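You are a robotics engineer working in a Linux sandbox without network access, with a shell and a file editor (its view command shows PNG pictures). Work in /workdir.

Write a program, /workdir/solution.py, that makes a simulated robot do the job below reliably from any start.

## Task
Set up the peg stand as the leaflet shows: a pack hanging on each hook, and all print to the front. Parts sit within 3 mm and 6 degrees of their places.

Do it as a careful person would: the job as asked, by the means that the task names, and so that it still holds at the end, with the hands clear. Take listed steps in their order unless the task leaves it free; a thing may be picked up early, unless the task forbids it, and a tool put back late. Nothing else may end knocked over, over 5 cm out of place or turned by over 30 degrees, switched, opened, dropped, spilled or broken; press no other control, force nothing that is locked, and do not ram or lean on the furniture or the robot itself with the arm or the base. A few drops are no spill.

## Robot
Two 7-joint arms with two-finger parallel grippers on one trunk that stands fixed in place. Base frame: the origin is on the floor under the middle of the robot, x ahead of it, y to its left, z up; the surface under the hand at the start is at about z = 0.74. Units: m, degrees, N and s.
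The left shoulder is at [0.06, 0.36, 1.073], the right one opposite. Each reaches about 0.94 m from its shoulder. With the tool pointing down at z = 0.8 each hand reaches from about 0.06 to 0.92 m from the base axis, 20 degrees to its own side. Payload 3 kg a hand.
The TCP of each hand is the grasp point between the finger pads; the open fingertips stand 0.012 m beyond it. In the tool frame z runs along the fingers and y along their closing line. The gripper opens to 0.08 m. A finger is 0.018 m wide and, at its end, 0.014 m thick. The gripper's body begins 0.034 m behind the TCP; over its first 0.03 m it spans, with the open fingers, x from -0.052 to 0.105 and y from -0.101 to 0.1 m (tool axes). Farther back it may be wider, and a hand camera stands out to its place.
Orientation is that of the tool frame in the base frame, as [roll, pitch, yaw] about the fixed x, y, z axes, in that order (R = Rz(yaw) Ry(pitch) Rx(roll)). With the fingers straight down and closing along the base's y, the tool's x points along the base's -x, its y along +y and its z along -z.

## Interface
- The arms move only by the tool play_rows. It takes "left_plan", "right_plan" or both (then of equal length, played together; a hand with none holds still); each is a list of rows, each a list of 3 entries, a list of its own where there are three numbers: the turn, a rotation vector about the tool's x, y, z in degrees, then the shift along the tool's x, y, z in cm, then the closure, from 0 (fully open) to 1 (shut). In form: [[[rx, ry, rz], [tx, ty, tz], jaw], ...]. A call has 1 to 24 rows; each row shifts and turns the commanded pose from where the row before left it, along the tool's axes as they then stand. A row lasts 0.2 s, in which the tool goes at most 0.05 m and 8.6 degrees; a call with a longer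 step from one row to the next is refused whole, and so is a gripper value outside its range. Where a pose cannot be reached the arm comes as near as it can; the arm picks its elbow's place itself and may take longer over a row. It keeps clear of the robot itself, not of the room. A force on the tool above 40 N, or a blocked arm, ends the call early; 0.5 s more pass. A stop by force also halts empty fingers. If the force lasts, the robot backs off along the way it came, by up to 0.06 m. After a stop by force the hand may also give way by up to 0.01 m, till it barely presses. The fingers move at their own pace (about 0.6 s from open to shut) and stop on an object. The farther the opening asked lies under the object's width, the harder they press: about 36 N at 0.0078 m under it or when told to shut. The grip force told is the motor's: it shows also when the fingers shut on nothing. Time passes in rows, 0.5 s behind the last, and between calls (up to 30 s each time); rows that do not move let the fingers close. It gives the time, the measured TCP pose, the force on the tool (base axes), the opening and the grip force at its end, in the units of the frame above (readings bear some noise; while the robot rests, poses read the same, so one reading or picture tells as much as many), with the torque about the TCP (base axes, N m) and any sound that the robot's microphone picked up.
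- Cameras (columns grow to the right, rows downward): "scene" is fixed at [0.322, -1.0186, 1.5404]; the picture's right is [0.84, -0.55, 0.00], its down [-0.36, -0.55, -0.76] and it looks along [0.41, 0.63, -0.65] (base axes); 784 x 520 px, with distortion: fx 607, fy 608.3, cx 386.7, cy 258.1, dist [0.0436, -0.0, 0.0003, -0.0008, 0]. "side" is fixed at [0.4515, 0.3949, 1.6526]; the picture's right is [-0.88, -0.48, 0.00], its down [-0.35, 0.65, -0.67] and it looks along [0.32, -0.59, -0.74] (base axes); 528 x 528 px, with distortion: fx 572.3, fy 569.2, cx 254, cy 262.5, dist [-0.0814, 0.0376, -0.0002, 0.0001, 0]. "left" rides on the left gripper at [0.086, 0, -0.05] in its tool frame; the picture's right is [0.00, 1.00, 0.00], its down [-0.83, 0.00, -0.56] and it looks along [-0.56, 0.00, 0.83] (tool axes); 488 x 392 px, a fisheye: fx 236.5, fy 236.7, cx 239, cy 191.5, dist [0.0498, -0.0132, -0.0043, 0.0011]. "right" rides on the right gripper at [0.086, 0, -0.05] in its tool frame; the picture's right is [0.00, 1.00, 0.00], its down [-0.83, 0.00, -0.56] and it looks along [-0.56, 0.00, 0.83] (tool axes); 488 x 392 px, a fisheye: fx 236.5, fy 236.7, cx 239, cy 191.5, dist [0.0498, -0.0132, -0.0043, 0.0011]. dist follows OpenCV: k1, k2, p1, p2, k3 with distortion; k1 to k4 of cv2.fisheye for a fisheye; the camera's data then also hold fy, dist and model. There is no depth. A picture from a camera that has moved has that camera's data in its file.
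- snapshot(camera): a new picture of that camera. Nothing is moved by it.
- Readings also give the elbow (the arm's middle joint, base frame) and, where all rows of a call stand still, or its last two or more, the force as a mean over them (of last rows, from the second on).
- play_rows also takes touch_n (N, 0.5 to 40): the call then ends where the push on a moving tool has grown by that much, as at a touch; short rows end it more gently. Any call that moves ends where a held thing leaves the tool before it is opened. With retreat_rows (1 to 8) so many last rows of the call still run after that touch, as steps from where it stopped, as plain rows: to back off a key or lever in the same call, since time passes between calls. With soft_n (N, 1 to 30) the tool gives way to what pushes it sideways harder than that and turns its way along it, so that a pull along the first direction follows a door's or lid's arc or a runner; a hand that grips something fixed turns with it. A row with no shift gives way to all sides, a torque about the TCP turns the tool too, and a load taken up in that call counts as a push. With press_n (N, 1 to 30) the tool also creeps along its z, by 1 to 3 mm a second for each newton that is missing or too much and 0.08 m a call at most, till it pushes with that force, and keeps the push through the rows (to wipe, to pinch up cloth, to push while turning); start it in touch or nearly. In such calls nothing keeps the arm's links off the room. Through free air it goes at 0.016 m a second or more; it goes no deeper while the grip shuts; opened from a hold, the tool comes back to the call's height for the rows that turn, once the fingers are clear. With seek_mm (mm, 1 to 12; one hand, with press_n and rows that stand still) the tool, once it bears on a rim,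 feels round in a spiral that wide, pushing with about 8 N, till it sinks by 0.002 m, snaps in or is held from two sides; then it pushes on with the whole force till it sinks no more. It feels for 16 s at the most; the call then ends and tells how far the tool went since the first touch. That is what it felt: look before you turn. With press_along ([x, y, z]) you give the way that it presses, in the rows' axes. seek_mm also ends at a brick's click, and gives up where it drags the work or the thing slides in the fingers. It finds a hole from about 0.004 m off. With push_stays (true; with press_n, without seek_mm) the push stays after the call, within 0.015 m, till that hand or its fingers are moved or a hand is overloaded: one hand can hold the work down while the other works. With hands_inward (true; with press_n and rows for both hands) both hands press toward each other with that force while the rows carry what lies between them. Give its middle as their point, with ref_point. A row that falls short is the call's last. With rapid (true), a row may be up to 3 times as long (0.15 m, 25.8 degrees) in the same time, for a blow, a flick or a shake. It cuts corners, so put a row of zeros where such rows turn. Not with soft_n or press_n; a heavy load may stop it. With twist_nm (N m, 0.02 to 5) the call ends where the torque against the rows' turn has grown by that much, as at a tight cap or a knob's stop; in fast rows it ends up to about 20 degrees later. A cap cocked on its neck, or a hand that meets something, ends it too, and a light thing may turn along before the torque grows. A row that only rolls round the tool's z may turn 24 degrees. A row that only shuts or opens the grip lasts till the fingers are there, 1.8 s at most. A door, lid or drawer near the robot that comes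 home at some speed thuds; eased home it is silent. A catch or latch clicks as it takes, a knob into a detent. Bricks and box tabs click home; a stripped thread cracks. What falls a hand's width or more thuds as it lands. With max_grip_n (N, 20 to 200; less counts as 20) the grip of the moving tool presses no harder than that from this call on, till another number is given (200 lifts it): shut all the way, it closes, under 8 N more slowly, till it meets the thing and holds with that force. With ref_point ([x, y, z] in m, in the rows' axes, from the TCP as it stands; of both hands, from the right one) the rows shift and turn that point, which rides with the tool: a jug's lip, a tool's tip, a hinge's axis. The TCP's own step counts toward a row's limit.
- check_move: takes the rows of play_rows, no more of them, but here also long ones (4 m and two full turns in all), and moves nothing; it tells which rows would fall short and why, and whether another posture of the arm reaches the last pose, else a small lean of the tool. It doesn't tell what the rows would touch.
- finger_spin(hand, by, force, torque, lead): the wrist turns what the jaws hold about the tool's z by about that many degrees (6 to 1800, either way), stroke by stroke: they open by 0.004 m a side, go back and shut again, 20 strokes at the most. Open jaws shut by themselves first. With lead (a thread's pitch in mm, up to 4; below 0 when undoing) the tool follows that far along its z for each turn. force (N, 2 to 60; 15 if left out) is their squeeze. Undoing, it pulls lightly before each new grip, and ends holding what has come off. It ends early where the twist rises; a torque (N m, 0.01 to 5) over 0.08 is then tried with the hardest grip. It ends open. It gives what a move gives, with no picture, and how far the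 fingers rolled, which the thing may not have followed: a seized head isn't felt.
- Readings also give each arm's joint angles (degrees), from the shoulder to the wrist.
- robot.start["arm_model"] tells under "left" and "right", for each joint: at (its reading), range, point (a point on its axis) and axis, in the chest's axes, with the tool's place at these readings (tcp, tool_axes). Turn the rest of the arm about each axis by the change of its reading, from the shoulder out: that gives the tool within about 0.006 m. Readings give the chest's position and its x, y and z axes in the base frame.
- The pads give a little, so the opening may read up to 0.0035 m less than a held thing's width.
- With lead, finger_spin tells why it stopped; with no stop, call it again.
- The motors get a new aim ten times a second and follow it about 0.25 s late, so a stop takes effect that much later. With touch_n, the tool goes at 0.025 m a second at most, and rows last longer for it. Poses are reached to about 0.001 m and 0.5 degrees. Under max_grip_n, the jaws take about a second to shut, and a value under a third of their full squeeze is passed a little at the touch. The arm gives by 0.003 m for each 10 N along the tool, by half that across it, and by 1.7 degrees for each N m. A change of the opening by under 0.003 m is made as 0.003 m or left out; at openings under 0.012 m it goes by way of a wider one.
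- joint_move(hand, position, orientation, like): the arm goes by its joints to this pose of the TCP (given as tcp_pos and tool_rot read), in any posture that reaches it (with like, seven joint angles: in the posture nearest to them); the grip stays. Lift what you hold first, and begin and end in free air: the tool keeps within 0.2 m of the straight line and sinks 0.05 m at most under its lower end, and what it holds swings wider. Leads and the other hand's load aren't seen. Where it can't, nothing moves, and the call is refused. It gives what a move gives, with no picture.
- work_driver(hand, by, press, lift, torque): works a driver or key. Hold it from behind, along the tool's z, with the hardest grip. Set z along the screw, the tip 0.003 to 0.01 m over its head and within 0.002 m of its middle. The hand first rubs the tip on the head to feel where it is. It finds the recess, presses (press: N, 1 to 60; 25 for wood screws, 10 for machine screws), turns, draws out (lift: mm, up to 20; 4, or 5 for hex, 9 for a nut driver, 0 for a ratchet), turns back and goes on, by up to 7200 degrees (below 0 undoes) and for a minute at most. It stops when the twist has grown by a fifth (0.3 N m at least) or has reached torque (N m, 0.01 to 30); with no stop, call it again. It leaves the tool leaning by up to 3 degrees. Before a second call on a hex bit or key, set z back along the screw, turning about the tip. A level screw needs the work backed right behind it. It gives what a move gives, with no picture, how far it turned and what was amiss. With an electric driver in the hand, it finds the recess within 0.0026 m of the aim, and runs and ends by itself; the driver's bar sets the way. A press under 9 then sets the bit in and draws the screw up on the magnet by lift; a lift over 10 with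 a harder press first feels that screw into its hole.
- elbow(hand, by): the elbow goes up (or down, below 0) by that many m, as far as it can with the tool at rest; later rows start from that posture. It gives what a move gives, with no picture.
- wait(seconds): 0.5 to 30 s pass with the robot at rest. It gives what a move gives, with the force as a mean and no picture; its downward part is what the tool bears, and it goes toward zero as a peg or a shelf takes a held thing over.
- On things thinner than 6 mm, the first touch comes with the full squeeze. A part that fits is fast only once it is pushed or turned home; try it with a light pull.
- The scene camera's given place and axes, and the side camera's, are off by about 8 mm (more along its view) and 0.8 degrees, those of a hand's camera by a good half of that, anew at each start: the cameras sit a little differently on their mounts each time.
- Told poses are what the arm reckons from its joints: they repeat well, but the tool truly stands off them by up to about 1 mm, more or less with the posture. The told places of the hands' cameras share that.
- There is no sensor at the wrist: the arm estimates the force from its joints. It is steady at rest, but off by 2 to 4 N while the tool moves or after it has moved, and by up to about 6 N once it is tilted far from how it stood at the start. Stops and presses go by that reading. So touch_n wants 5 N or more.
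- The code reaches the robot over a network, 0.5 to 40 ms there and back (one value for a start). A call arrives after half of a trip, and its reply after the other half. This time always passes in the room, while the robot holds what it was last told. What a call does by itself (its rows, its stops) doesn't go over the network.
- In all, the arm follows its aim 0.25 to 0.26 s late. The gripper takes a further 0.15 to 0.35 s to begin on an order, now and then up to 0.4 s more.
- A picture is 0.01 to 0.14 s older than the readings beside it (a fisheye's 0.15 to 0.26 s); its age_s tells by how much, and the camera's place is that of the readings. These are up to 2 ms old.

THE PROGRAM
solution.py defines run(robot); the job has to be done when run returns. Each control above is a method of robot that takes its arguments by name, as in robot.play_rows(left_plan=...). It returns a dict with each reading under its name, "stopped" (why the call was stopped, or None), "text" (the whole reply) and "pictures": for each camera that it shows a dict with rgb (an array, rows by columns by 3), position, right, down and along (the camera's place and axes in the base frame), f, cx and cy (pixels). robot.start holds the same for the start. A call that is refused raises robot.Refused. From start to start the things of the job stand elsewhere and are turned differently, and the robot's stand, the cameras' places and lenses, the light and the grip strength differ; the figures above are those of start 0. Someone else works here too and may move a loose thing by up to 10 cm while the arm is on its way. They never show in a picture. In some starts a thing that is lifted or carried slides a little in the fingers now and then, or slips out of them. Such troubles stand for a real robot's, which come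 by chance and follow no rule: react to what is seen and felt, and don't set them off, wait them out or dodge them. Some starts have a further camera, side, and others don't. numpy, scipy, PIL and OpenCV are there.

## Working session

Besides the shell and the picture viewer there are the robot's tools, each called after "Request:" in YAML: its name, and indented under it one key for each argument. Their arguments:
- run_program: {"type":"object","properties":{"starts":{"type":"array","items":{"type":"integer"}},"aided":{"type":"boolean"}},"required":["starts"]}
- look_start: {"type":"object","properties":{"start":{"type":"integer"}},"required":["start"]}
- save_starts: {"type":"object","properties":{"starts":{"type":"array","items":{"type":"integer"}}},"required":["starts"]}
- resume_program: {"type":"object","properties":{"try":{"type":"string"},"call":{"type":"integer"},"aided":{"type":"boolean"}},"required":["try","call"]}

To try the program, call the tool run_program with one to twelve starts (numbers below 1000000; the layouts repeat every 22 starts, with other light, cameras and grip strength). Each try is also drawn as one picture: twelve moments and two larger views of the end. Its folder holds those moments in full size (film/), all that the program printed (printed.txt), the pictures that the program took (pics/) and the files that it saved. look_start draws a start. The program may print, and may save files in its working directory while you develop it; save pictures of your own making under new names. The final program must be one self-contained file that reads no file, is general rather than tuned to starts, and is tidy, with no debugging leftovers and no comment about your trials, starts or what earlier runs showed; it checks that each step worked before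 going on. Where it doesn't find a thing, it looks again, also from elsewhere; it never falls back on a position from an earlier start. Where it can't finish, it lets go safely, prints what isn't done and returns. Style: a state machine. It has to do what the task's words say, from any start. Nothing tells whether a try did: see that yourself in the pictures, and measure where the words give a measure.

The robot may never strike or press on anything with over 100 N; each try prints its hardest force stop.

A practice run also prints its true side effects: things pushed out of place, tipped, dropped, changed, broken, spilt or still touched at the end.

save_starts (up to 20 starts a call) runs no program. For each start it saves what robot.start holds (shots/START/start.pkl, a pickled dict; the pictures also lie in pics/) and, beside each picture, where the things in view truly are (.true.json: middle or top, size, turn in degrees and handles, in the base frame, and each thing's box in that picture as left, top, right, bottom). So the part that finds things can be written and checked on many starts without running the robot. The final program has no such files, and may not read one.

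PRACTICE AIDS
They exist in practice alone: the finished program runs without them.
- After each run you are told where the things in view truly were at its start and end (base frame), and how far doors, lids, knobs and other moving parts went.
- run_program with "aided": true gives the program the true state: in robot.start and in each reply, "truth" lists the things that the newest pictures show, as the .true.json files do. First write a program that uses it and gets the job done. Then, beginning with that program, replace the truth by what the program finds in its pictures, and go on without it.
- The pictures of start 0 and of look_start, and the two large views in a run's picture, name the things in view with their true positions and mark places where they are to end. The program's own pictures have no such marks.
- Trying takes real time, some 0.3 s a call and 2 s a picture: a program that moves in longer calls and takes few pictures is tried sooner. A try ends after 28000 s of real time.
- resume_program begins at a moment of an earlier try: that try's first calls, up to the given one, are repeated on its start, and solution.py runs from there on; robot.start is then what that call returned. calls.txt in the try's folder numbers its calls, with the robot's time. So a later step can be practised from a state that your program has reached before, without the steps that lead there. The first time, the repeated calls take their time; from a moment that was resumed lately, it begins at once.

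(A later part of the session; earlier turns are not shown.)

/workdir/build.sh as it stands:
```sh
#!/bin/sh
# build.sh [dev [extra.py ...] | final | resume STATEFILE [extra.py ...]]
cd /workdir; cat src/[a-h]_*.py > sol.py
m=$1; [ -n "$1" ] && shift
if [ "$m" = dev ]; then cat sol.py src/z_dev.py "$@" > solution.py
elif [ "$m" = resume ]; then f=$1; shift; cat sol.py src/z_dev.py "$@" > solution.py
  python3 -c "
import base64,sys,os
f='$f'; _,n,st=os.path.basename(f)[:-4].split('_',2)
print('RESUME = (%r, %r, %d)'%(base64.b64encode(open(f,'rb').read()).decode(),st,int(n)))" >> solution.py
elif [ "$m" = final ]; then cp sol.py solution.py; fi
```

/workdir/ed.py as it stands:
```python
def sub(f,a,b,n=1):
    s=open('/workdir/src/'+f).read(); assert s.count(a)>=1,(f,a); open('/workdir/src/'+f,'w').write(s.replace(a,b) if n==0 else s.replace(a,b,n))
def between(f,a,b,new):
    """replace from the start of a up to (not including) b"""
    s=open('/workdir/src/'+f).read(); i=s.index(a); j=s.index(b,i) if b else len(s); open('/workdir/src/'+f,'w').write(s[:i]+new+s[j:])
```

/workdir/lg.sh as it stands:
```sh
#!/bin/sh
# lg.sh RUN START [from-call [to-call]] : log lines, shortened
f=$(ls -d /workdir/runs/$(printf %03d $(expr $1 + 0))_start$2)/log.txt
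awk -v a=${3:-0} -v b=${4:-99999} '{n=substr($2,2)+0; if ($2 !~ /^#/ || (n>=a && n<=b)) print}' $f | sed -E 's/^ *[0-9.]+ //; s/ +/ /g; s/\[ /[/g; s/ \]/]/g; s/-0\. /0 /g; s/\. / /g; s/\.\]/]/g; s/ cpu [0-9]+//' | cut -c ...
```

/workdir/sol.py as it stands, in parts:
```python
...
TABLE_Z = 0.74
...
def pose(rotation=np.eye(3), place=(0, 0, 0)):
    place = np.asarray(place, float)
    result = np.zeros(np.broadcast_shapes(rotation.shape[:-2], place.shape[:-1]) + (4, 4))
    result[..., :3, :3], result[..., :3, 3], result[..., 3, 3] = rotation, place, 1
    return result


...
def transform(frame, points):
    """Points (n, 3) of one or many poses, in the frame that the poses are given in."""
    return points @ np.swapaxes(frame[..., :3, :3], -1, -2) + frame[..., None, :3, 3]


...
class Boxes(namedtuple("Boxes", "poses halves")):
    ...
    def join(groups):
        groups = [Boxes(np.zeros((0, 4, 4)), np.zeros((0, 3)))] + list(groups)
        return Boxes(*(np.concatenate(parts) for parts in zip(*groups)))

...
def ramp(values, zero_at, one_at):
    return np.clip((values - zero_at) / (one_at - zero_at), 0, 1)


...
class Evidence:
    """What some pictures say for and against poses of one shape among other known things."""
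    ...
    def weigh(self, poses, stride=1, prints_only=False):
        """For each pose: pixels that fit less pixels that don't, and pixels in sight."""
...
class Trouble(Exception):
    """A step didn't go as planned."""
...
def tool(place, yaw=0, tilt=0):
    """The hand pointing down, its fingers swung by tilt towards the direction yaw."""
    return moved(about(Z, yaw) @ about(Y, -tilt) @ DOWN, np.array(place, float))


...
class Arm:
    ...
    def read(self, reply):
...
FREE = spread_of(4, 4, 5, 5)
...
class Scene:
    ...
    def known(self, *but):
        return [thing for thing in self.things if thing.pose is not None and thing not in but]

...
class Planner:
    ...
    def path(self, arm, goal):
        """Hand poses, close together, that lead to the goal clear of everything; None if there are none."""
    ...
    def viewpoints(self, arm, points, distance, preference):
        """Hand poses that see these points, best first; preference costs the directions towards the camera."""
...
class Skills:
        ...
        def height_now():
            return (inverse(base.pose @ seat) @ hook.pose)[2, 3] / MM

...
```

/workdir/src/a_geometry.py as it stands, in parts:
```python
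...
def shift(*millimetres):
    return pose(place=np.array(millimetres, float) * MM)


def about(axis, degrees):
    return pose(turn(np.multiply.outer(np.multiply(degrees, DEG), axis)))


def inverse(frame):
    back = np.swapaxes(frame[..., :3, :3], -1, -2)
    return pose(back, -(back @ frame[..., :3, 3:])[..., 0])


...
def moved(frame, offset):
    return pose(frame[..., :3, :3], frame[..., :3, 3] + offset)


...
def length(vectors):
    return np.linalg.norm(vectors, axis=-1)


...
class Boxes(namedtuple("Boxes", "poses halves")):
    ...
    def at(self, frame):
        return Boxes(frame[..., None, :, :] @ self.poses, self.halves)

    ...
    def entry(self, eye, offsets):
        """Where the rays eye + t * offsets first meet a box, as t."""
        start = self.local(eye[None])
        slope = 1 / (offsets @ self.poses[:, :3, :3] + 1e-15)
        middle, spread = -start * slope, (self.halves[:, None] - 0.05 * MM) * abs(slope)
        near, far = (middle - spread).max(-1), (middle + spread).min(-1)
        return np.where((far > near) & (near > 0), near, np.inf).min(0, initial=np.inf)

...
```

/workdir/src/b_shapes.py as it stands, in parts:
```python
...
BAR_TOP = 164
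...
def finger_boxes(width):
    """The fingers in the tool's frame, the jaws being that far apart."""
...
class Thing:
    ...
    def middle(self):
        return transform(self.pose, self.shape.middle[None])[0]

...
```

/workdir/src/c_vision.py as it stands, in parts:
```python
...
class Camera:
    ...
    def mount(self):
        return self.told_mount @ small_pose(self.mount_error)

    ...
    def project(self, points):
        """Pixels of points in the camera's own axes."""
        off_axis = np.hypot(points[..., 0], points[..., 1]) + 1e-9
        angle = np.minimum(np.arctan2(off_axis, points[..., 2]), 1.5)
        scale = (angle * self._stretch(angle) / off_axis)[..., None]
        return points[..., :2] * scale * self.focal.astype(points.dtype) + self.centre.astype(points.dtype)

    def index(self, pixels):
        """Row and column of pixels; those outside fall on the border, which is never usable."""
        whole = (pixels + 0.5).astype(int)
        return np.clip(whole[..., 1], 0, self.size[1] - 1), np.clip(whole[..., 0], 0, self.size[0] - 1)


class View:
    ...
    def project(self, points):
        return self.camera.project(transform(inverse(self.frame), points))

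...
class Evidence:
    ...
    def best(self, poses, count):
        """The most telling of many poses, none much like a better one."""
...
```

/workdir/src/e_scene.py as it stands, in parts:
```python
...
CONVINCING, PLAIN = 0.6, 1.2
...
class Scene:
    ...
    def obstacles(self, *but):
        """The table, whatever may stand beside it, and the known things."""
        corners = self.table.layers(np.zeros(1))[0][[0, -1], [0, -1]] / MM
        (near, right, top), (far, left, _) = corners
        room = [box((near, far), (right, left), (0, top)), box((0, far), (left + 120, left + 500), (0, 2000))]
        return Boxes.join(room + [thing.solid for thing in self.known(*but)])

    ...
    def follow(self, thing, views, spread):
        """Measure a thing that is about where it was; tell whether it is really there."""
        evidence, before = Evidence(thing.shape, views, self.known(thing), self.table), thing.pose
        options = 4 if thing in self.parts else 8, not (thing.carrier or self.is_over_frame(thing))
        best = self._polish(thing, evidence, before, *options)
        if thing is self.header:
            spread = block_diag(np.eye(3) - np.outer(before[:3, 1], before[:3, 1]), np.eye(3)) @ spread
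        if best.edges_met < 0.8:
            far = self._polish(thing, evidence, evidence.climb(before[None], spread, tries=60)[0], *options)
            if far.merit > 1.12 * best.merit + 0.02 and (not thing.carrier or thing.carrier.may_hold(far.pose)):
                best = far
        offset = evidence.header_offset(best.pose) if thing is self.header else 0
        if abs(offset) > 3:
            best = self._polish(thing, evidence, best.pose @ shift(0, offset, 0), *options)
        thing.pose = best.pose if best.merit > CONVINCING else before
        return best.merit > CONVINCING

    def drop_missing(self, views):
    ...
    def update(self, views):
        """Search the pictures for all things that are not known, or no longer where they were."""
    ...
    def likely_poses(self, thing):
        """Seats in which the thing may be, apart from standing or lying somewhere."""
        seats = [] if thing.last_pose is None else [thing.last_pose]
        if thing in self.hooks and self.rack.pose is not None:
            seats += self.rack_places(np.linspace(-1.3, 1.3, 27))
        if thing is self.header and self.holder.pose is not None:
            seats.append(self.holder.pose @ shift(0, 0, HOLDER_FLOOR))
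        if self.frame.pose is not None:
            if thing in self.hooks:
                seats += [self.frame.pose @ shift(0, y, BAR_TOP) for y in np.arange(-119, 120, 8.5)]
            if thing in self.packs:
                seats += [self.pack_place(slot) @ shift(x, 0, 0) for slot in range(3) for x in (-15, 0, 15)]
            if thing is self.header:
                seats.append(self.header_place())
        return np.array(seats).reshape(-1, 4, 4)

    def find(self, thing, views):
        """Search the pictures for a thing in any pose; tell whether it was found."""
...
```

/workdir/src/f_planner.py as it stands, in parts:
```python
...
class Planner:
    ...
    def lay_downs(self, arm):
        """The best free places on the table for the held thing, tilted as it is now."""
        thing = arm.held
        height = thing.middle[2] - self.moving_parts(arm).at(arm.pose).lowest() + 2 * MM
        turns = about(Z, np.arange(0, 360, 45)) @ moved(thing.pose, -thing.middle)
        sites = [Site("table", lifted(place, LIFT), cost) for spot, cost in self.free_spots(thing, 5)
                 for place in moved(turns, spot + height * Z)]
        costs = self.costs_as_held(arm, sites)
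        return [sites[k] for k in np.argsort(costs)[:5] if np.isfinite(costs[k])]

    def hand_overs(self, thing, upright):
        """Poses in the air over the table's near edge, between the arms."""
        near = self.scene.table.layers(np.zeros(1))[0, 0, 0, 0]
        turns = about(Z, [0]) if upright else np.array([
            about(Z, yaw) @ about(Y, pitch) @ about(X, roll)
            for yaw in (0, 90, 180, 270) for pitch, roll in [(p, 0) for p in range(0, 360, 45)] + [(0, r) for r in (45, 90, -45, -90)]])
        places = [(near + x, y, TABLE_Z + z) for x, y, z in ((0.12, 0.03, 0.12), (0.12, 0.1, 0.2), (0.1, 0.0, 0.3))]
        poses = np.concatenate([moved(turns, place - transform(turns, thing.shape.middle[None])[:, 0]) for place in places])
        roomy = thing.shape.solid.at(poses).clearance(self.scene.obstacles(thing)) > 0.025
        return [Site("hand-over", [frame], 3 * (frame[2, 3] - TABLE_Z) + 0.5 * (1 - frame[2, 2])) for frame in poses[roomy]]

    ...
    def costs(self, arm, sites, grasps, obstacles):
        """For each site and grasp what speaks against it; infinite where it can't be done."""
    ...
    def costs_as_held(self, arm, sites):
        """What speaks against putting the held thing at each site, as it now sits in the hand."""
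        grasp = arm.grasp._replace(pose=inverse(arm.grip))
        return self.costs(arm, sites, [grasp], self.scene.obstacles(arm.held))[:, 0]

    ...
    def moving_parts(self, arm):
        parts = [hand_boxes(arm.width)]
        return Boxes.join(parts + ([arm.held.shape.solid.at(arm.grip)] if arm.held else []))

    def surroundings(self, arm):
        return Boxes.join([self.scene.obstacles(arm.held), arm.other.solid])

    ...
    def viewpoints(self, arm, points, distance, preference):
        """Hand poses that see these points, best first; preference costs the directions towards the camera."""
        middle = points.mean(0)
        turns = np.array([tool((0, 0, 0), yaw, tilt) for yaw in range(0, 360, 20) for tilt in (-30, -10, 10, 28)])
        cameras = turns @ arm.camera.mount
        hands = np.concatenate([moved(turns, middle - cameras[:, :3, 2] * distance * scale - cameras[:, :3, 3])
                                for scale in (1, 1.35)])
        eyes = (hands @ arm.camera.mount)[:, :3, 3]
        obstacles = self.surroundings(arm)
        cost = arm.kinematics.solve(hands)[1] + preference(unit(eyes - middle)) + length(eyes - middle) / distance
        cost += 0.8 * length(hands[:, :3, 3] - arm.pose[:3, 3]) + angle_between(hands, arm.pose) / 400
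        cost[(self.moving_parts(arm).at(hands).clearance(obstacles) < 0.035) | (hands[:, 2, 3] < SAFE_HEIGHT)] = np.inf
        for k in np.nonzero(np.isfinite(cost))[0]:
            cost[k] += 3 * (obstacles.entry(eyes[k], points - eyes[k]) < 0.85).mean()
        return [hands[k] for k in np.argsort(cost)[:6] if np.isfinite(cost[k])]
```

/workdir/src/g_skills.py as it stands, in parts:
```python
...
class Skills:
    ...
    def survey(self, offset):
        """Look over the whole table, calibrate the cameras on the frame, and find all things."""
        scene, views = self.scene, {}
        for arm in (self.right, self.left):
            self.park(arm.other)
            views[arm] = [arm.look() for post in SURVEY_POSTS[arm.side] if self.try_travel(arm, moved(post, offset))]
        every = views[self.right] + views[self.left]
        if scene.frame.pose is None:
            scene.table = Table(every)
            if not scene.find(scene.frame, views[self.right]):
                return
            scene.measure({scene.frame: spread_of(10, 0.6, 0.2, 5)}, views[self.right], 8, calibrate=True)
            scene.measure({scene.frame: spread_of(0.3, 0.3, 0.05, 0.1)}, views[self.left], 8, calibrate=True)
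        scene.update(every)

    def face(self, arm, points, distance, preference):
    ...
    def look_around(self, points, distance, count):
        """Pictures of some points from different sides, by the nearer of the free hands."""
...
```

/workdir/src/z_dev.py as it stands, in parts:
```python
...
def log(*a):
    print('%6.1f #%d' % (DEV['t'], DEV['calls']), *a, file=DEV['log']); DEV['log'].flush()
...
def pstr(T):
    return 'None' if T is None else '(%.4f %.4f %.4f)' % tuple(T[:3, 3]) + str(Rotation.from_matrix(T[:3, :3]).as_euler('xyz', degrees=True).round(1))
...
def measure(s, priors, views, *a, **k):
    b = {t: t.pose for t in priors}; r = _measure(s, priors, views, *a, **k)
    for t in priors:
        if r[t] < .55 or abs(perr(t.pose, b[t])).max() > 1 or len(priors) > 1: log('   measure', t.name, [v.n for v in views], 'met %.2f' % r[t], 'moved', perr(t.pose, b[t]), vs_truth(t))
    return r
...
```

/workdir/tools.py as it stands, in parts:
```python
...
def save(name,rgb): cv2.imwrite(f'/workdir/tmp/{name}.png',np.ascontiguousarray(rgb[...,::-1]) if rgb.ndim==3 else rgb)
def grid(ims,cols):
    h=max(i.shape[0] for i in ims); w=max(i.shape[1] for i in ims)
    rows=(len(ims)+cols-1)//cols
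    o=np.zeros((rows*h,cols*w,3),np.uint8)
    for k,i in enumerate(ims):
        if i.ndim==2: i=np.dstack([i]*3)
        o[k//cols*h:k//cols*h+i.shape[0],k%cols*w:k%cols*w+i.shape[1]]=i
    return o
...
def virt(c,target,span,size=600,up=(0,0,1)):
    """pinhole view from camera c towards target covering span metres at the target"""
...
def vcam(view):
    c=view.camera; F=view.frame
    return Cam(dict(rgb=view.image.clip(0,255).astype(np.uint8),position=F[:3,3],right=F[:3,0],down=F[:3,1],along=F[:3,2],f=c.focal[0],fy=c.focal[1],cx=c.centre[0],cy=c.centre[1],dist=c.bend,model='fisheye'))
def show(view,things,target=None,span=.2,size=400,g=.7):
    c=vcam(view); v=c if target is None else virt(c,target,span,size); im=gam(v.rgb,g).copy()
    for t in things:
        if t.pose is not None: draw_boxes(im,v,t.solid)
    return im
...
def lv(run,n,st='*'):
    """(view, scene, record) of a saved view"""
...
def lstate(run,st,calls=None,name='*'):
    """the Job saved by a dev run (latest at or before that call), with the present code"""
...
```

View /workdir/tmp/a.png

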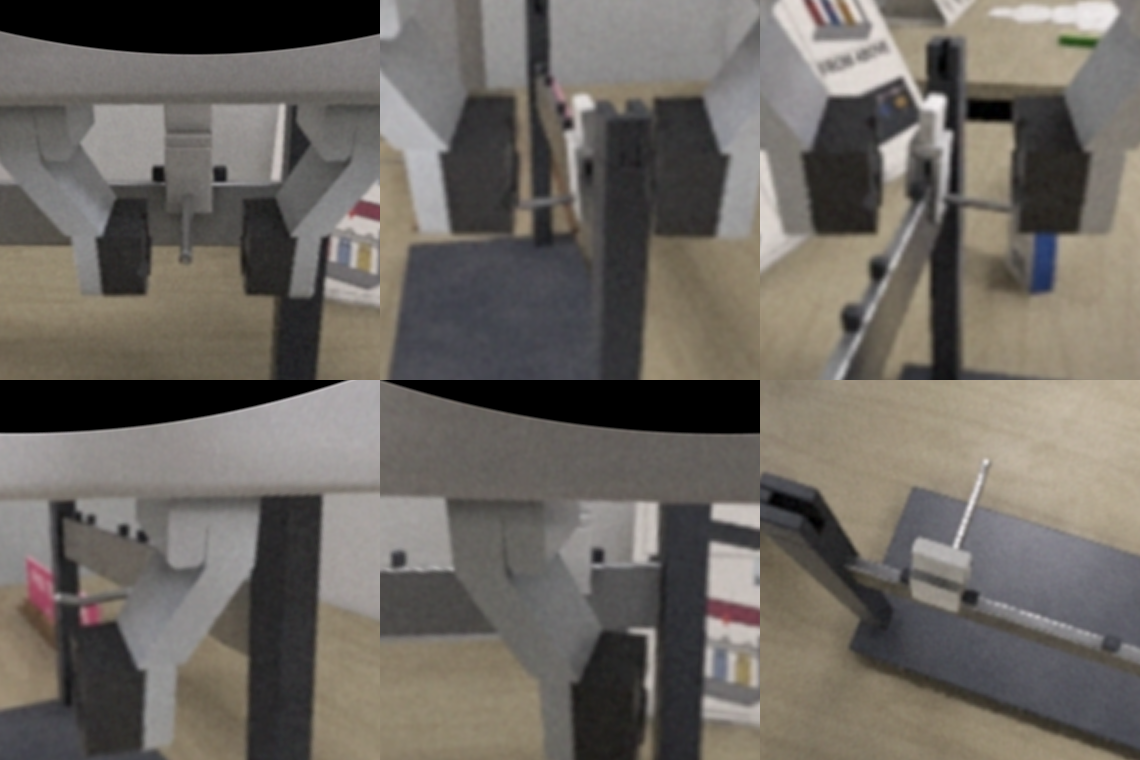

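```bash
cd /workdir && ./lg.sh 18 19 478 500 | cut -c1-200; ./lg.sh 18 18 436 452 | cut -c1-220
```

```text
#478 jaws right 0 {'max_grip_n': 200} -> 0.0195 F [-1.4 -1.9 1.1]
#479 PLAN ('hook', 1)
#479 route rack lean0 right x[0 -6 21] from[0 -50 87] cam[0 9 5] | bar lean0 right 
#479 PUT ('hook', 1)
#481 move right 19 (0.7029 0.0508 0.8461)[179.8 -67.6 0] [-0.6 0.8 -1.5 -0.2 0.2 -0.1] q [52 49 -19 92 -112 31 -33]
#486 follow hook [106, 107] True [1.85, 1.83] moved [0.1 -0.5 1.2 0.8 -0.2 -0.2] ERR [-0.5 -1 0.6] yaw 0.5 tilt 0.6/0
#486 follow red pack [106, 107] False [0.44, 0.46] moved [0 0 0 0 0 0] ERR [-0.2 0.6 0.1] yaw -0.2 tilt 0.1/0
#486 follow yellow pack [106, 107] False [0.49] moved [0 0 0 0 0 0] ERR [-0.5 0.3 0.2] yaw -0.0 tilt 0.2/0
#486 LOST red pack (0.7368 -0.4765 0.7401)[0 0.1 66.8]
#486 LOST yellow pack (0.6744 -0.5428 0.7402)[-0.1 0.1 37]
#486 TROUBLE something has been moved
#486 RECOVER ('hook', 1)
#492 follow hook [108, 109] True [1.85, 1.86] moved [-0.1 0 0 -1 0 0.4] ERR [0.1 -1.2 0.4] yaw 0.9 tilt 0.4/0
#492 CHOOSE ('hook', 1)
#492 SEARCH ('hook', 1)
#494 TROUBLE the left arm fell short of a pose
#494 RECOVER ('hook', 1)
#500 follow hook [110, 111] True [1.78, 1.79] moved [-0.1 0.1 -0.2 0.5 0.1 -0.3] ERR [0 -1.1 0.4] yaw 0.6 tilt 0.2/0
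#500 CHOOSE ('hook', 1)
#500 SEARCH ('hook', 1)
#436 follow hook [101, 100, 98, 99] True [1.61, 1.62] moved [0.2 -0.3 -0.7 -0.3 0 -0] ERR [0.1 1 1] yaw -0.2 tilt 44.7/45
#440 follow hook [102, 101, 100, 98, 99] True [1.58, 1.58] moved [0.3 0 -0.3 0.4 0.3 -0] ERR [0.4 1 0.9] yaw -0.3 tilt 44.3/45
#442 jaws left 0 {'max_grip_n': 200} -> 0.0192 F [-1.6 0.3 -2.1]
#444 feel right False left [0.1 0.4 0.1 -0.1 -0.1 0.2] F [-4.7 0.4 2.4]
#444 PLAN ('hook', 0)
#444 route rack lean0 right x[0 -6 21] from[0 -50 87] cam[0 9 5] | bar lean0 right 
#444 PUT ('hook', 0)
#448 TROUBLE the right arm fell short of a pose
#448 RECOVER ('hook', 0)
#450 TROUBLE the right arm fell short of a pose
#450 RECOVER ('hook', 0)
#451 TROUBLE the right arm fell short of a pose
#451 RECOVER ('hook', 0)
#451 LAY_ASIDE ('hook', 0)
```

```bash
cd /workdir && sed -n '444,452p;492,496p' runs/018_start18/calls.txt | cut -c1-260; echo; sed -n '492,497p' runs/018_start19/calls.txt | cut -c1-260; cat > tmp/v.py <<'EOF'
import sys; sys.path.insert(0,'/workdir')
from tools import *
import sol as S
ims=[]
for n in (106,107):
    v,sc,d=lv(18,n,19)
    ims.append(show(v,sc.packs))
    print(d['side'],d['hand'][:3,3])
for n in (101,102):
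    v,sc,d=lv(18,n,18)
    ims.append(show(v,sc.packs)); print(d['side'],d['hand'][:3,3],d['hand'][:3,2])
save('a',grid(ims,2))
EOF
python3 tmp/v.py; ls runs/018_start18/ | grep -v '^v\|^state'; ls runs/018_start18/film | head -20
```

```text
444 824.2 s play_rows
445 830.2 s play_rows
446 830.9 s play_rows
447 833.2 s play_rows
448 837.4 s play_rows
449 839.7 s play_rows
450 840.5 s play_rows
451 841.3 s play_rows
452 844.5 s play_rows
492 921.1 s play_rows
493 921.8 s play_rows
494 921.8 s snapshot
495 926.8 s play_rows
496 929.8 s play_rows

492 900.3 s snapshot
493 906.5 s play_rows
494 909.3 s play_rows
495 914.3 s play_rows
496 915.1 s play_rows
497 915.8 s play_rows
right [0.7  0.05 0.84]
left [0.74 0.2  0.93]
left [0.63 0.14 0.98] [-0.35 -0.66 -0.67]
left [0.62 0.12 0.96] [-0.35 -0.66 -0.67]
calls.txt
film
film.png
log.txt
pics
printed.txt
solution.py
00_0s.png
01_69s.png
02_121s.png
03_174s.png
04_241s.png
05_337s.png
06_574s.png
07_844s.png
08_1042s.png
09_1225s.png
10_1509s.png
11_1706s.png
```

View /workdir/tmp/a.png

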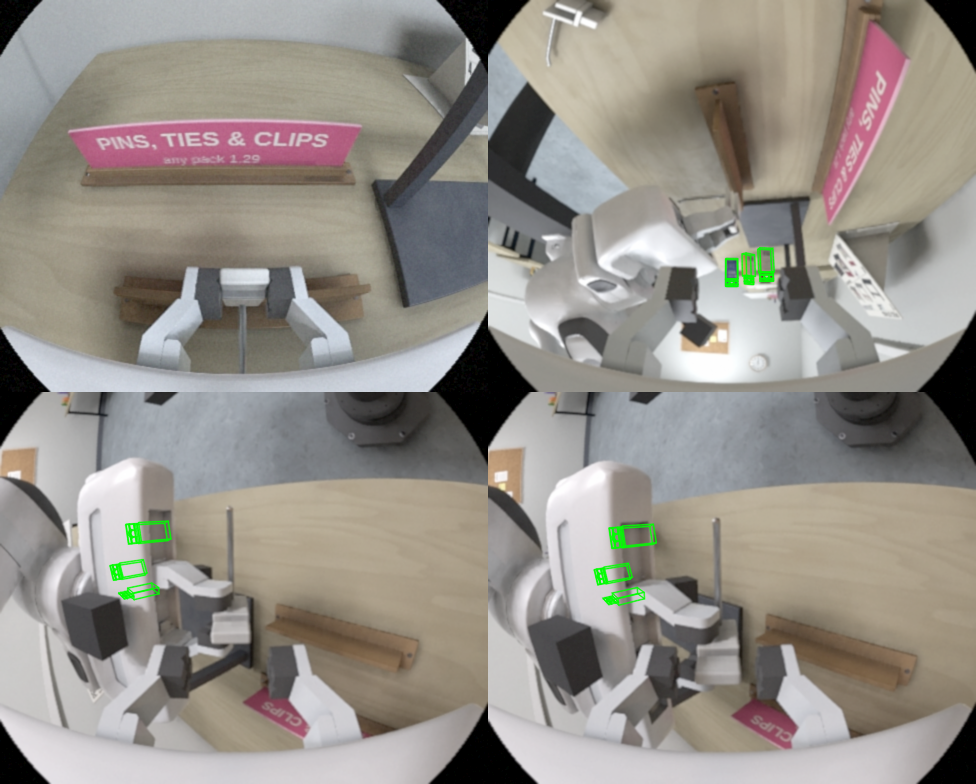

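```bash
cd /workdir && cat > tmp/v.py <<'EOF'
import sys; sys.path.insert(0,'/workdir')
from tools import *
import sol as S
v,sc,d=lv(18,107,19)
c=vcam(v); c.rgb=v.rgb
ims=[virt(c,sc.packs[2].middle,.3,450).rgb, show(v,sc.packs,sc.packs[2].middle,.3,450)]
for p in sc.packs:
    print(p.name,S.Evidence(p.shape,[v],sc.known(p)).weigh(p.pose[None]))
save('a',grid(ims,2))
EOF
python3 tmp/v.py
```

```text
red pack (array([-231.02]), array([458.32]))
blue pack (array([12.57]), array([321.85]))
yellow pack (array([-190.63]), array([345.28]))
```

View /workdir/tmp/a.png

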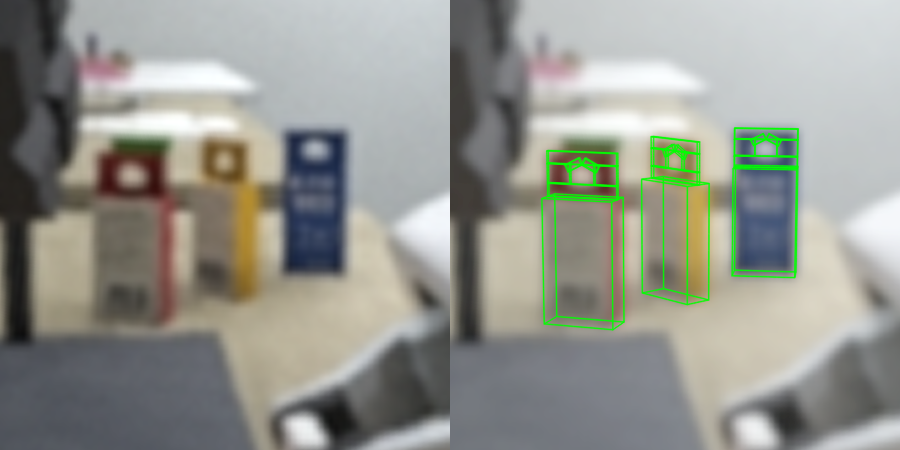

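```bash
cd /workdir && ./lg.sh 18 19 268 330 | cut -c1-200
```

```text
#269 feel left False left [0.2 0 3.1 0.1 0.1 -0.2] F [-4.8 -0.4 4.3]
#271 follow hook [60] True [1.8, 1.78] moved [0 0 -0.1 -0.1 0.4 -0.1] ERR [1.3 0.5 -0.6] yaw -0.4 tilt 0.5/1
#273 CHECK ('hook', 1)
#275 follow hook [61] True [2.0] moved [-0.3 0.2 -0.7 0.1 -0.5 0.1] ERR [1.1 0.8 0] yaw -0.4 tilt 0.1/0
#275 CHOOSE ('hook', 1)
#275 PLAN ('hook', 1)
#275 route origin lean0 right x[0 6 21] from[0 50 87] cam[0 -9 5] | bar lean0 right 
#275 PICK ('hook', 1)
#280 follow hook [62] True [1.79, 1.78] moved [-0.5 -1.7 0 -0.1 0.1 -0.2] ERR [0.5 -1 -0.1] yaw -0.6 tilt 0.1/0
#284 follow hook [63, 62] True [1.79] moved [0 0.1 -0.4 -0.2 0 0.1] ERR [0.5 -0.9 -0.5] yaw -0.5 tilt 0.2/0
#288 follow hook [64, 63, 62] True [1.6, 1.6] moved [0 -0.1 -0.2 -0.2 0.2 0.1] ERR [0.5 -1 -0.8] yaw -0.4 tilt 0.5/0
#290 jaws right 0 {'max_grip_n': 200} -> 0.0062 F [-5.3 -2.4 1.2]
#291 PLAN ('hook', 1)
#291 route bar lean0 right 
#291 PUT ('hook', 1)
#296 follow hook [65] True [1.58, 1.58] moved [-0.9 -0.5 0.2 -0.4 -0.6 0.2] ERR [-1.3 0 -0.7] yaw -0.0 tilt 0.7/1
#298 measure frame [66] met 0.81 moved [-1.5 -0.1 -0.2 -0.1 0 0] ERR [-1 0.5 -0.1] yaw -0.1 tilt 0.1/0
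#298 follow hook [66] True [1.55, 1.54] moved [0 -0.3 0.8 0 0 0] ERR [-1.3 -0.3 0.1] yaw -0.0 tilt 0.7/1
#298 measure hook [66] met 0.78 moved [0 -0.2 0.7 0.2 -0.2 0.2] ERR [-1.4 -0.5 0.6] yaw 0.1 tilt 0.8/1
#298 measure frame [66] met 0.82 moved [0 0 0 0 0 0] ERR [-1 0.5 -0.1] yaw -0.1 tilt 0.1/0
#301 follow hook [67] True [1.54, 1.51] moved [0.1 -0.3 0.5 -0.3 0.3 -0.3] ERR [-1.3 -0.4 1.8] yaw -0.1 tilt 0.7/1
#301 measure hook [67] met 0.72 moved [0 0 0.2 0.1 -0.3 0.1] ERR [-1.3 -0.4 1.8] yaw -0.0 tilt 0.5/1
#301 measure frame [67] met 0.83 moved [0 0 0 0 0 -0] ERR [-0.7 0.5 0.1] yaw -0.0 tilt 0.1/0
#305 follow hook [68] True [1.44, 1.36] moved [-0.1 -0.2 0.6 0.2 0.4 0.1] ERR [-0.5 -0.5 1.8] yaw 0.1 tilt 0.1/0
#305 measure hook [68] met 0.75 moved [0 -0.1 0.3 0.2 -0.1 0.2] ERR [-0.5 -0.6 2] yaw 0.2 tilt 0.3/0
#305 measure frame [68] met 0.78 moved [0 0 0 0 0 0] ERR [-0.8 0.8 0.3] yaw -0.0 tilt 0.2/0
#308 feel right True left [0 -1 5.4 -0.2 -0.2 -0.2] F [1.4 0.9 0.9]
#310 follow hook [69] True [1.39, 1.41] moved [0.1 -0.8 1.9 -0.1 0.2 -0.3] ERR [-0.8 -1.5 4.6] yaw 0.4 tilt 0.5/1
#313 feel right True left [0.2 -3 7.3 -0.4 0.2 -0] F [1.2 -0.6 0.4]
#315 follow hook [70] True [1.4, 1.44] moved [0 -0.3 0.6 0 -0.1 -0.1] ERR [-0.7 -1.1 5.3] yaw -0.1 tilt 0.7/1
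#318 feel right True left [0.3 -0.9 7.8 -0.1 -0.1 -0.2] F [-1.3 -2 1.4]
#320 follow hook [71] True [1.45, 1.46] moved [0 -0.1 0.4 0.2 0.1 0.1] ERR [-0.6 -2.2 5.6] yaw -0.1 tilt 0.2/1
#323 feel right True left [0.3 -4.3 8.4 -0.6 0.1 0] F [0.7 -0.7 0.1]
#325 follow hook [72] True [1.42, 1.4] moved [0 -0.2 0.2 -0.2 0.1 -0.2] ERR [-0.6 -1.2 5] yaw -0.1 tilt 1.0/1
#328 feel right True left [0.1 0.1 8.5 0.1 0.2 -0.2] F [0.7 -0.4 1.3]
#330 follow hook [73] True [1.38, 1.41] moved [0 0 0.2 0.2 -0.1 0.1] ERR [-0.8 -2.2 6] yaw -0.1 tilt 0.1/1
```

```bash
cd /workdir && ls runs/018_start19/ | grep state_0[23]; cat > tmp/v.py <<'EOF'
import sys; sys.path.insert(0,'/workdir')
from tools import *
m,job=lstate(18,19,331)
m,job=lstate(18,19,350)
sk=job.skills; L,R=sk.arms
print(m.pstr(L.pose),np.degrees(L.joints).round(),L.held, m.pstr(R.pose),np.degrees(R.joints).round())
print([ (t.name,t.pose is None) for t in job.scene.things])
arm=R; thing=R.held; closing=arm.pose[:3,1]
pts=m.transform(np.array([thing.pose]),thing.shape.points[::12]).reshape(-1,3)
vp=job.planner.viewpoints(L,pts,0.14+thing.shape.radius,lambda ways:(4*m.ramp(abs(ways@closing),.85,.2)+4*m.ramp(ways[:,2],.5,.2)))
for h in vp: print(m.pstr(h), job.planner.path(L,h) is not None)
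EOF
python3 tmp/v.py
```

```text
state_0203_plan.bin
state_0207_choose.bin
state_0217_choose.bin
state_0217_plan.bin
state_0232_plan.bin
state_0256_plan.bin
state_0275_choose.bin
state_0275_plan.bin
state_0291_plan.bin
state_0336_recover.bin
state_0339_choose.bin
state_0339_plan.bin
state_0347_recover.bin
state_0350_choose.bin
state_0350_plan.bin
state_0394_recover.bin
(0.4202 0.3308 1.1005)[-179.9   -0.1  179.9] [ 30. -38. -22. 147. -14.  69.  17.] None (0.7983 -0.2400 0.9913)[179.5 -30.  -89.7] [  9.  51.  15.  55. -39.  88. -65.]
[('frame', False), ('leaflet', False), ('holder', False), ('rack', False), ('header', False), ('red pack', False), ('blue pack', False), ('yellow pack', False), ('hook', False), ('hook', False), ('hook', False)]
```

```bash
cd /workdir && cat > tmp/e.py <<'EOF'
from ed import *
f='f_planner.py'
between(f,'''        middle = points.mean(0)
        turns = np.array([tool((0, 0, 0), yaw, tilt) for yaw in range(0, 360, 20)''','''        obstacles = self.surroundings(arm)
        cost = arm.kinematics.solve''','''        middle, camera = points.mean(0), arm.camera
        turns = np.array([tool((0, 0, 0), yaw, tilt) for yaw in range(0, 360, 20) for tilt in (-30, -10, 10, 28)])
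        cameras = [turns @ camera.mount @ about(X, -down) for down in (0, 14)]
        hands = np.concatenate([moved(turns, middle - aimed[:, :3, 2] * distance * scale - aimed[:, :3, 3])
                                for aimed in cameras for scale in (1, 1.35, 1.8)])
        eyes = (hands @ camera.mount)[:, :3, 3]
''')
sub(f,'''        cost[(self.moving_parts(arm).at(hands)''','''        cost += 3 * (1 - camera.shows(transform(inverse(hands), points), arm.width).mean(1))
        cost[(self.moving_parts(arm).at(hands)''')
between(f,'''        costs = self.costs_as_held(arm, sites)
        return [sites[k]''','''    def hand_overs''','''        costs, grasps = self.costs_as_held(arm, sites), self.grasps[thing.shape]
        retaking = np.hstack([self.costs(taker, sites, grasps, self.scene.obstacles(thing)) for taker in self.arms])
        costs += np.minimum(np.sort(retaking)[:, :3], 10).mean(1)
        return [sites[k] for k in np.argsort(costs)[:5] if np.isfinite(costs[k])]

''')
sub(f,'''"""The best free places on the table for the held thing, tilted as it is now."""''','''"""Free places on the table for the held thing, tilted as it is now, where it can well be taken again."""''')
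f='c_vision.py'
sub(f,'''    def index(self, pixels):''','''    def shows(self, points, width):
        """Which points, given in the hand's axes, are in the picture and not behind fingers that far apart."""
        eye = self.mount[:3, 3]
        clear = finger_boxes(width).entry(eye, points.reshape(-1, 3) - eye).reshape(points.shape[:-1]) > 1
        pixels = self.project(transform(inverse(self.mount), points.reshape(-1, 3))).reshape(*clear.shape, 2)
        return clear & self.usable[self.index(pixels)] & (abs(pixels - self.centre) < 0.45 * np.array(self.size)).all(-1)

    def index(self, pixels):''')
f='e_scene.py'
sub(f,'''        thing.pose = best.pose if best.merit > CONVINCING else before
        return best.merit > CONVINCING
''','''        is_there = best.merit > CONVINCING or best.edges_met > 0.7
        thing.pose = best.pose if is_there else before
        return is_there
''')
sub(f,'''shift(0, y, BAR_TOP) for y in np.arange(-119, 120, 8.5)]''','''shift(0, y, BAR_TOP + z) for y in np.arange(-119, 120, 8.5) for z in (0, 8, 17)]''')
f='g_skills.py'
sub(f,'''        scene.update(every)
''','''        self.make_out(every)

    def make_out(self, views):
        """Search the pictures for what is missing. What shows only dimly is looked at from close by, and sought anew."""
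        self.scene.update(views)
        for thing in self.scene.parts:
            for _ in range(3):
                if thing.pose is not None and thing.is_dim:
                    closer = self.look_around(thing.outline, 0.14 + thing.shape.radius, 2)
                    thing.pose, views = None, views + closer
                    self.scene.find(thing, views)
                    if thing.pose is None or length(thing.middle - closer_spot) < 0.02:
                        break
            thing.is_dim = False
''')
EOF
grep -n "def about" -A8 src/a_geometry.py; grep -n "def entry" -A16 src/a_geometry.py; grep -n "def transform" -A5 src/a_geometry.py; grep -n "corners" src/b_shapes.py
```

```text
52:def about(axis, degrees):
53-    return pose(turn(np.multiply.outer(np.multiply(degrees, DEG), axis)))
54-
55-
56-def inverse(frame):
57-    back = np.swapaxes(frame[..., :3, :3], -1, -2)
58-    return pose(back, -(back @ frame[..., :3, 3:])[..., 0])
59-
60-
121:    def entry(self, eye, offsets):
122-        """Where the rays eye + t * offsets first meet a box, as t."""
123-        start = self.local(eye[None])
124-        slope = 1 / (offsets @ self.poses[:, :3, :3] + 1e-15)
125-        middle, spread = -start * slope, (self.halves[:, None] - 0.05 * MM) * abs(slope)
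126-        near, far = (middle - spread).max(-1), (middle + spread).min(-1)
127-        return np.where((far > near) & (near > 0), near, np.inf).min(0, initial=np.inf)
128-
129-    def clearance(self, others, limit=0.04):
130-        """For each set (first axis) of these boxes, a lower bound of the gap to the others."""
131-        poses = self.poses.reshape((-1,) + self.poses.shape[-3:])
132-        halves = np.broadcast_to(self.halves, poses.shape[:2] + (3,))
133-        result = np.full(len(poses), limit)
134-        centres = others.local(poses[..., :3, 3].reshape(-1, 3))
135-        outside = length(np.maximum(abs(centres) - others.halves[:, None], 0))
136-        other, own = np.nonzero(outside < length(halves).ravel() + limit)
137-        a, b = others.halves[other], halves.reshape(-1, 3)[own]
61:def transform(frame, points):
62-    """Points (n, 3) of one or many poses, in the frame that the poses are given in."""
63-    return points @ np.swapaxes(frame[..., :3, :3], -1, -2) + frame[..., None, :3, 3]
64-
65-
66-def moved(frame, offset):
26:        self.corners = transform(self.solid.poses, signs * self.solid.halves[:, None]).reshape(-1, 3)
27:        self.rests = np.array([moved(rest, -Z * min(transform(rest, self.corners)[:, 2].min(), 0)) for rest in rests])
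30:        self.radius = length(self.corners - self.middle).max()
```

```bash
cd /workdir && python3 - <<'EOF'
s=open('tmp/e.py').read()
i=s.index("sub(f,'''        scene.update(every)")
s=s[:i]+r"""
sub(f,'''        scene.update(every)
''','''        self.make_out(every)

    def make_out(self, views):
        \"\"\"Search the pictures for what is missing. What shows only dimly is looked at from close by, and sought anew.\"\"\"
        self.scene.update(views)
        for thing in self.scene.parts:
            visited = []
            while thing.pose is not None and thing.is_dim and all(length(thing.middle - spot) > 0.03 for spot in visited):
                visited.append(thing.middle)
                outline, thing.pose = thing.outline, None
                closer = self.look_around(outline, 0.14 + thing.shape.radius, 2) if len(visited) < 4 else []
                if closer:
                    views = views + closer
                    self.scene.find(thing, views)
            thing.is_dim = False
''')
sub(f,'''np.concatenate([transform(thing.pose, thing.shape.corners[::3]) for thing in things]),
                                 distance, count)''','''np.concatenate([thing.outline for thing in things]), distance, count)''')
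sub(f,'''            scene.update(views)
            scene.measure({thing: FREE / 3''','''            self.make_out(views)
            scene.measure({thing: FREE / 3''')
between(f,'''        middle = transform(thing.last_pose''','','''        last = transform(thing.last_pose, thing.shape.middle[None])[0]
        ring = np.r_[last[:2], TABLE_Z + 0.03] + radius * np.array([X, -X, Y, -Y, 0 * Z])
        views = self.look_around(np.vstack([ring, last, last]), 0.15 + 1.2 * radius, 3)
        if views:
            self.make_out(views)
''')
sub(f,'''        raise Trouble("the hook doesn't go down on its seat")''','''        if height_now() > 14:
            raise Trouble("the hook doesn't go down on its seat")''')
sub(f,'''        for _ in range(6):
            start = min(height_now() + 3, 24)''','''        for attempt in range(6):
            start = min(height_now() + 3, 24)''')
sub(f,'''            if height_now() < 3.5:
                return''','''            if height_now() < (3.5 if self.watcher else 5 + attempt) or attempt == 5:
                break''')
sub('b_shapes.py','''    @property
    def solid(self):
        return self.shape.solid.at(self.pose)''','''    @property
    def outline(self):
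        return transform(self.pose, self.shape.corners[::3])

    @property
    def solid(self):
        return self.shape.solid.at(self.pose)''')
sub('h_main.py','MOST_TROUBLES = 12\nMOST_PLANS = 40','MOST_TROUBLES = 20\nMOST_PLANS = 70')
sub('z_dev.py','''        if r['stopped'] and 'as much as was asked' not in''','''        if any(w in r['text'] for w in ('short', 'reach', 'near as', 'itself')): log('   TEXT', side, ' '.join(l for l in r['text'].split('\\n') if any(w in l for w in ('short', 'reach', 'near as', 'itself')))[:400])
        if r['stopped'] and 'as much as was asked' not in''')
"""
open('tmp/e.py','w').write(s)
EOF
python3 tmp/e.py && ./build.sh && python3 tmp/v.py && cat t_fall2.py
```

```text
(0.4202 0.3308 1.1005)[-179.9   -0.1  179.9] [ 30. -38. -22. 147. -14.  69.  17.] None (0.7983 -0.2400 0.9913)[179.5 -30.  -89.7] [  9.  51.  15.  55. -39.  88. -65.]
[('frame', False), ('leaflet', False), ('holder', False), ('rack', False), ('header', False), ('red pack', False), ('blue pack', False), ('yellow pack', False), ('hook', False), ('hook', False), ('hook', False)]
(0.6647 -0.0195 1.0572)[180.  28. 120.] True
(0.7509 0.0100 1.0572)[180.  28. 100.] True
import sys; sys.path.insert(0,'/workdir')
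from tools import *
import time
kind=sys.argv[1]; a,b=int(sys.argv[2]),int(sys.argv[3]); rough_only=len(sys.argv)>4
D=pickle.load(open('tmp/drops.pkl','rb'))[kind]
def cases():
    k=0
    for slot,P in D:
        S,_=sys.modules.get('devsol') and (sys.modules['devsol'],0) or lstate(16,'1',30)
        sh=S.HOOK if kind=='hook' else S.PACKS['red']; m=S.transform(P,sh.middle[None])[0]*1e3
        if m[2]>80 or not -110<m[0]<40 or abs(m[1])>170: continue
        k+=1
        if not a<=k<b: continue
        run,st=[(16,'1'),(16,'2'),(17,'12')][k%3]
        key=(run,st,slot)
        if key not in C:
            for f in sorted(glob.glob(rundir(run,st)+'state_*_plan.bin')):
                S,job=lstate(run,st,int(f.split('state_')[1][:4]),'plan')
                if kind in job.task.thing.name and job.task.slot==slot and not job.task.thing.carrier: break
            C[key]=job
        job=C[key]; S.DEV['log']=open('/dev/null','w'); th=job.task.thing; th.pose=job.scene.frame.pose@P
        for arm in job.skills.arms: arm.pose=S.PARKED[arm.side]; arm.joints=arm.kinematics.solve(arm.pose[None])[0][0]
        yield k,S,job,th,slot,m
C={}
if __name__=='__main__':
  n=[0,0,0]
  for k,S,job,th,slot,m in cases():
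    t=time.time(); r=None if rough_only else job.planner.route(th,job.planner.goals(*job.task)); t1=time.time()
    d=None if r else job.planner.shifting(th); n[0 if r else 1 if d else 2]+=1
    H=d and th.pose@d.grasp.pose
    print(k,'slot',slot,m[:2].round(),'up',th.pose[2,:3].round(1),'-x->',-th.pose[:2,0].round(1),'%.0f+%.0fs'%(t1-t,time.time()-t1), '-'.join(s.site.kind[:4]+s.arm.side[0] for s in r) if r else d and 'ROUGH %s w%.0f c%.1f tcp%s z%s x%s'%(d.arm.side[0],d.grasp.width*1e3,d.grasp.cost,((H[:3,3]-job.scene.frame.pose[:3,3])*1e3).round(),H[:3,2].round(1),H[:3,0].round(1)),flush=True)
  print(kind,'route/rough/none',n)
```

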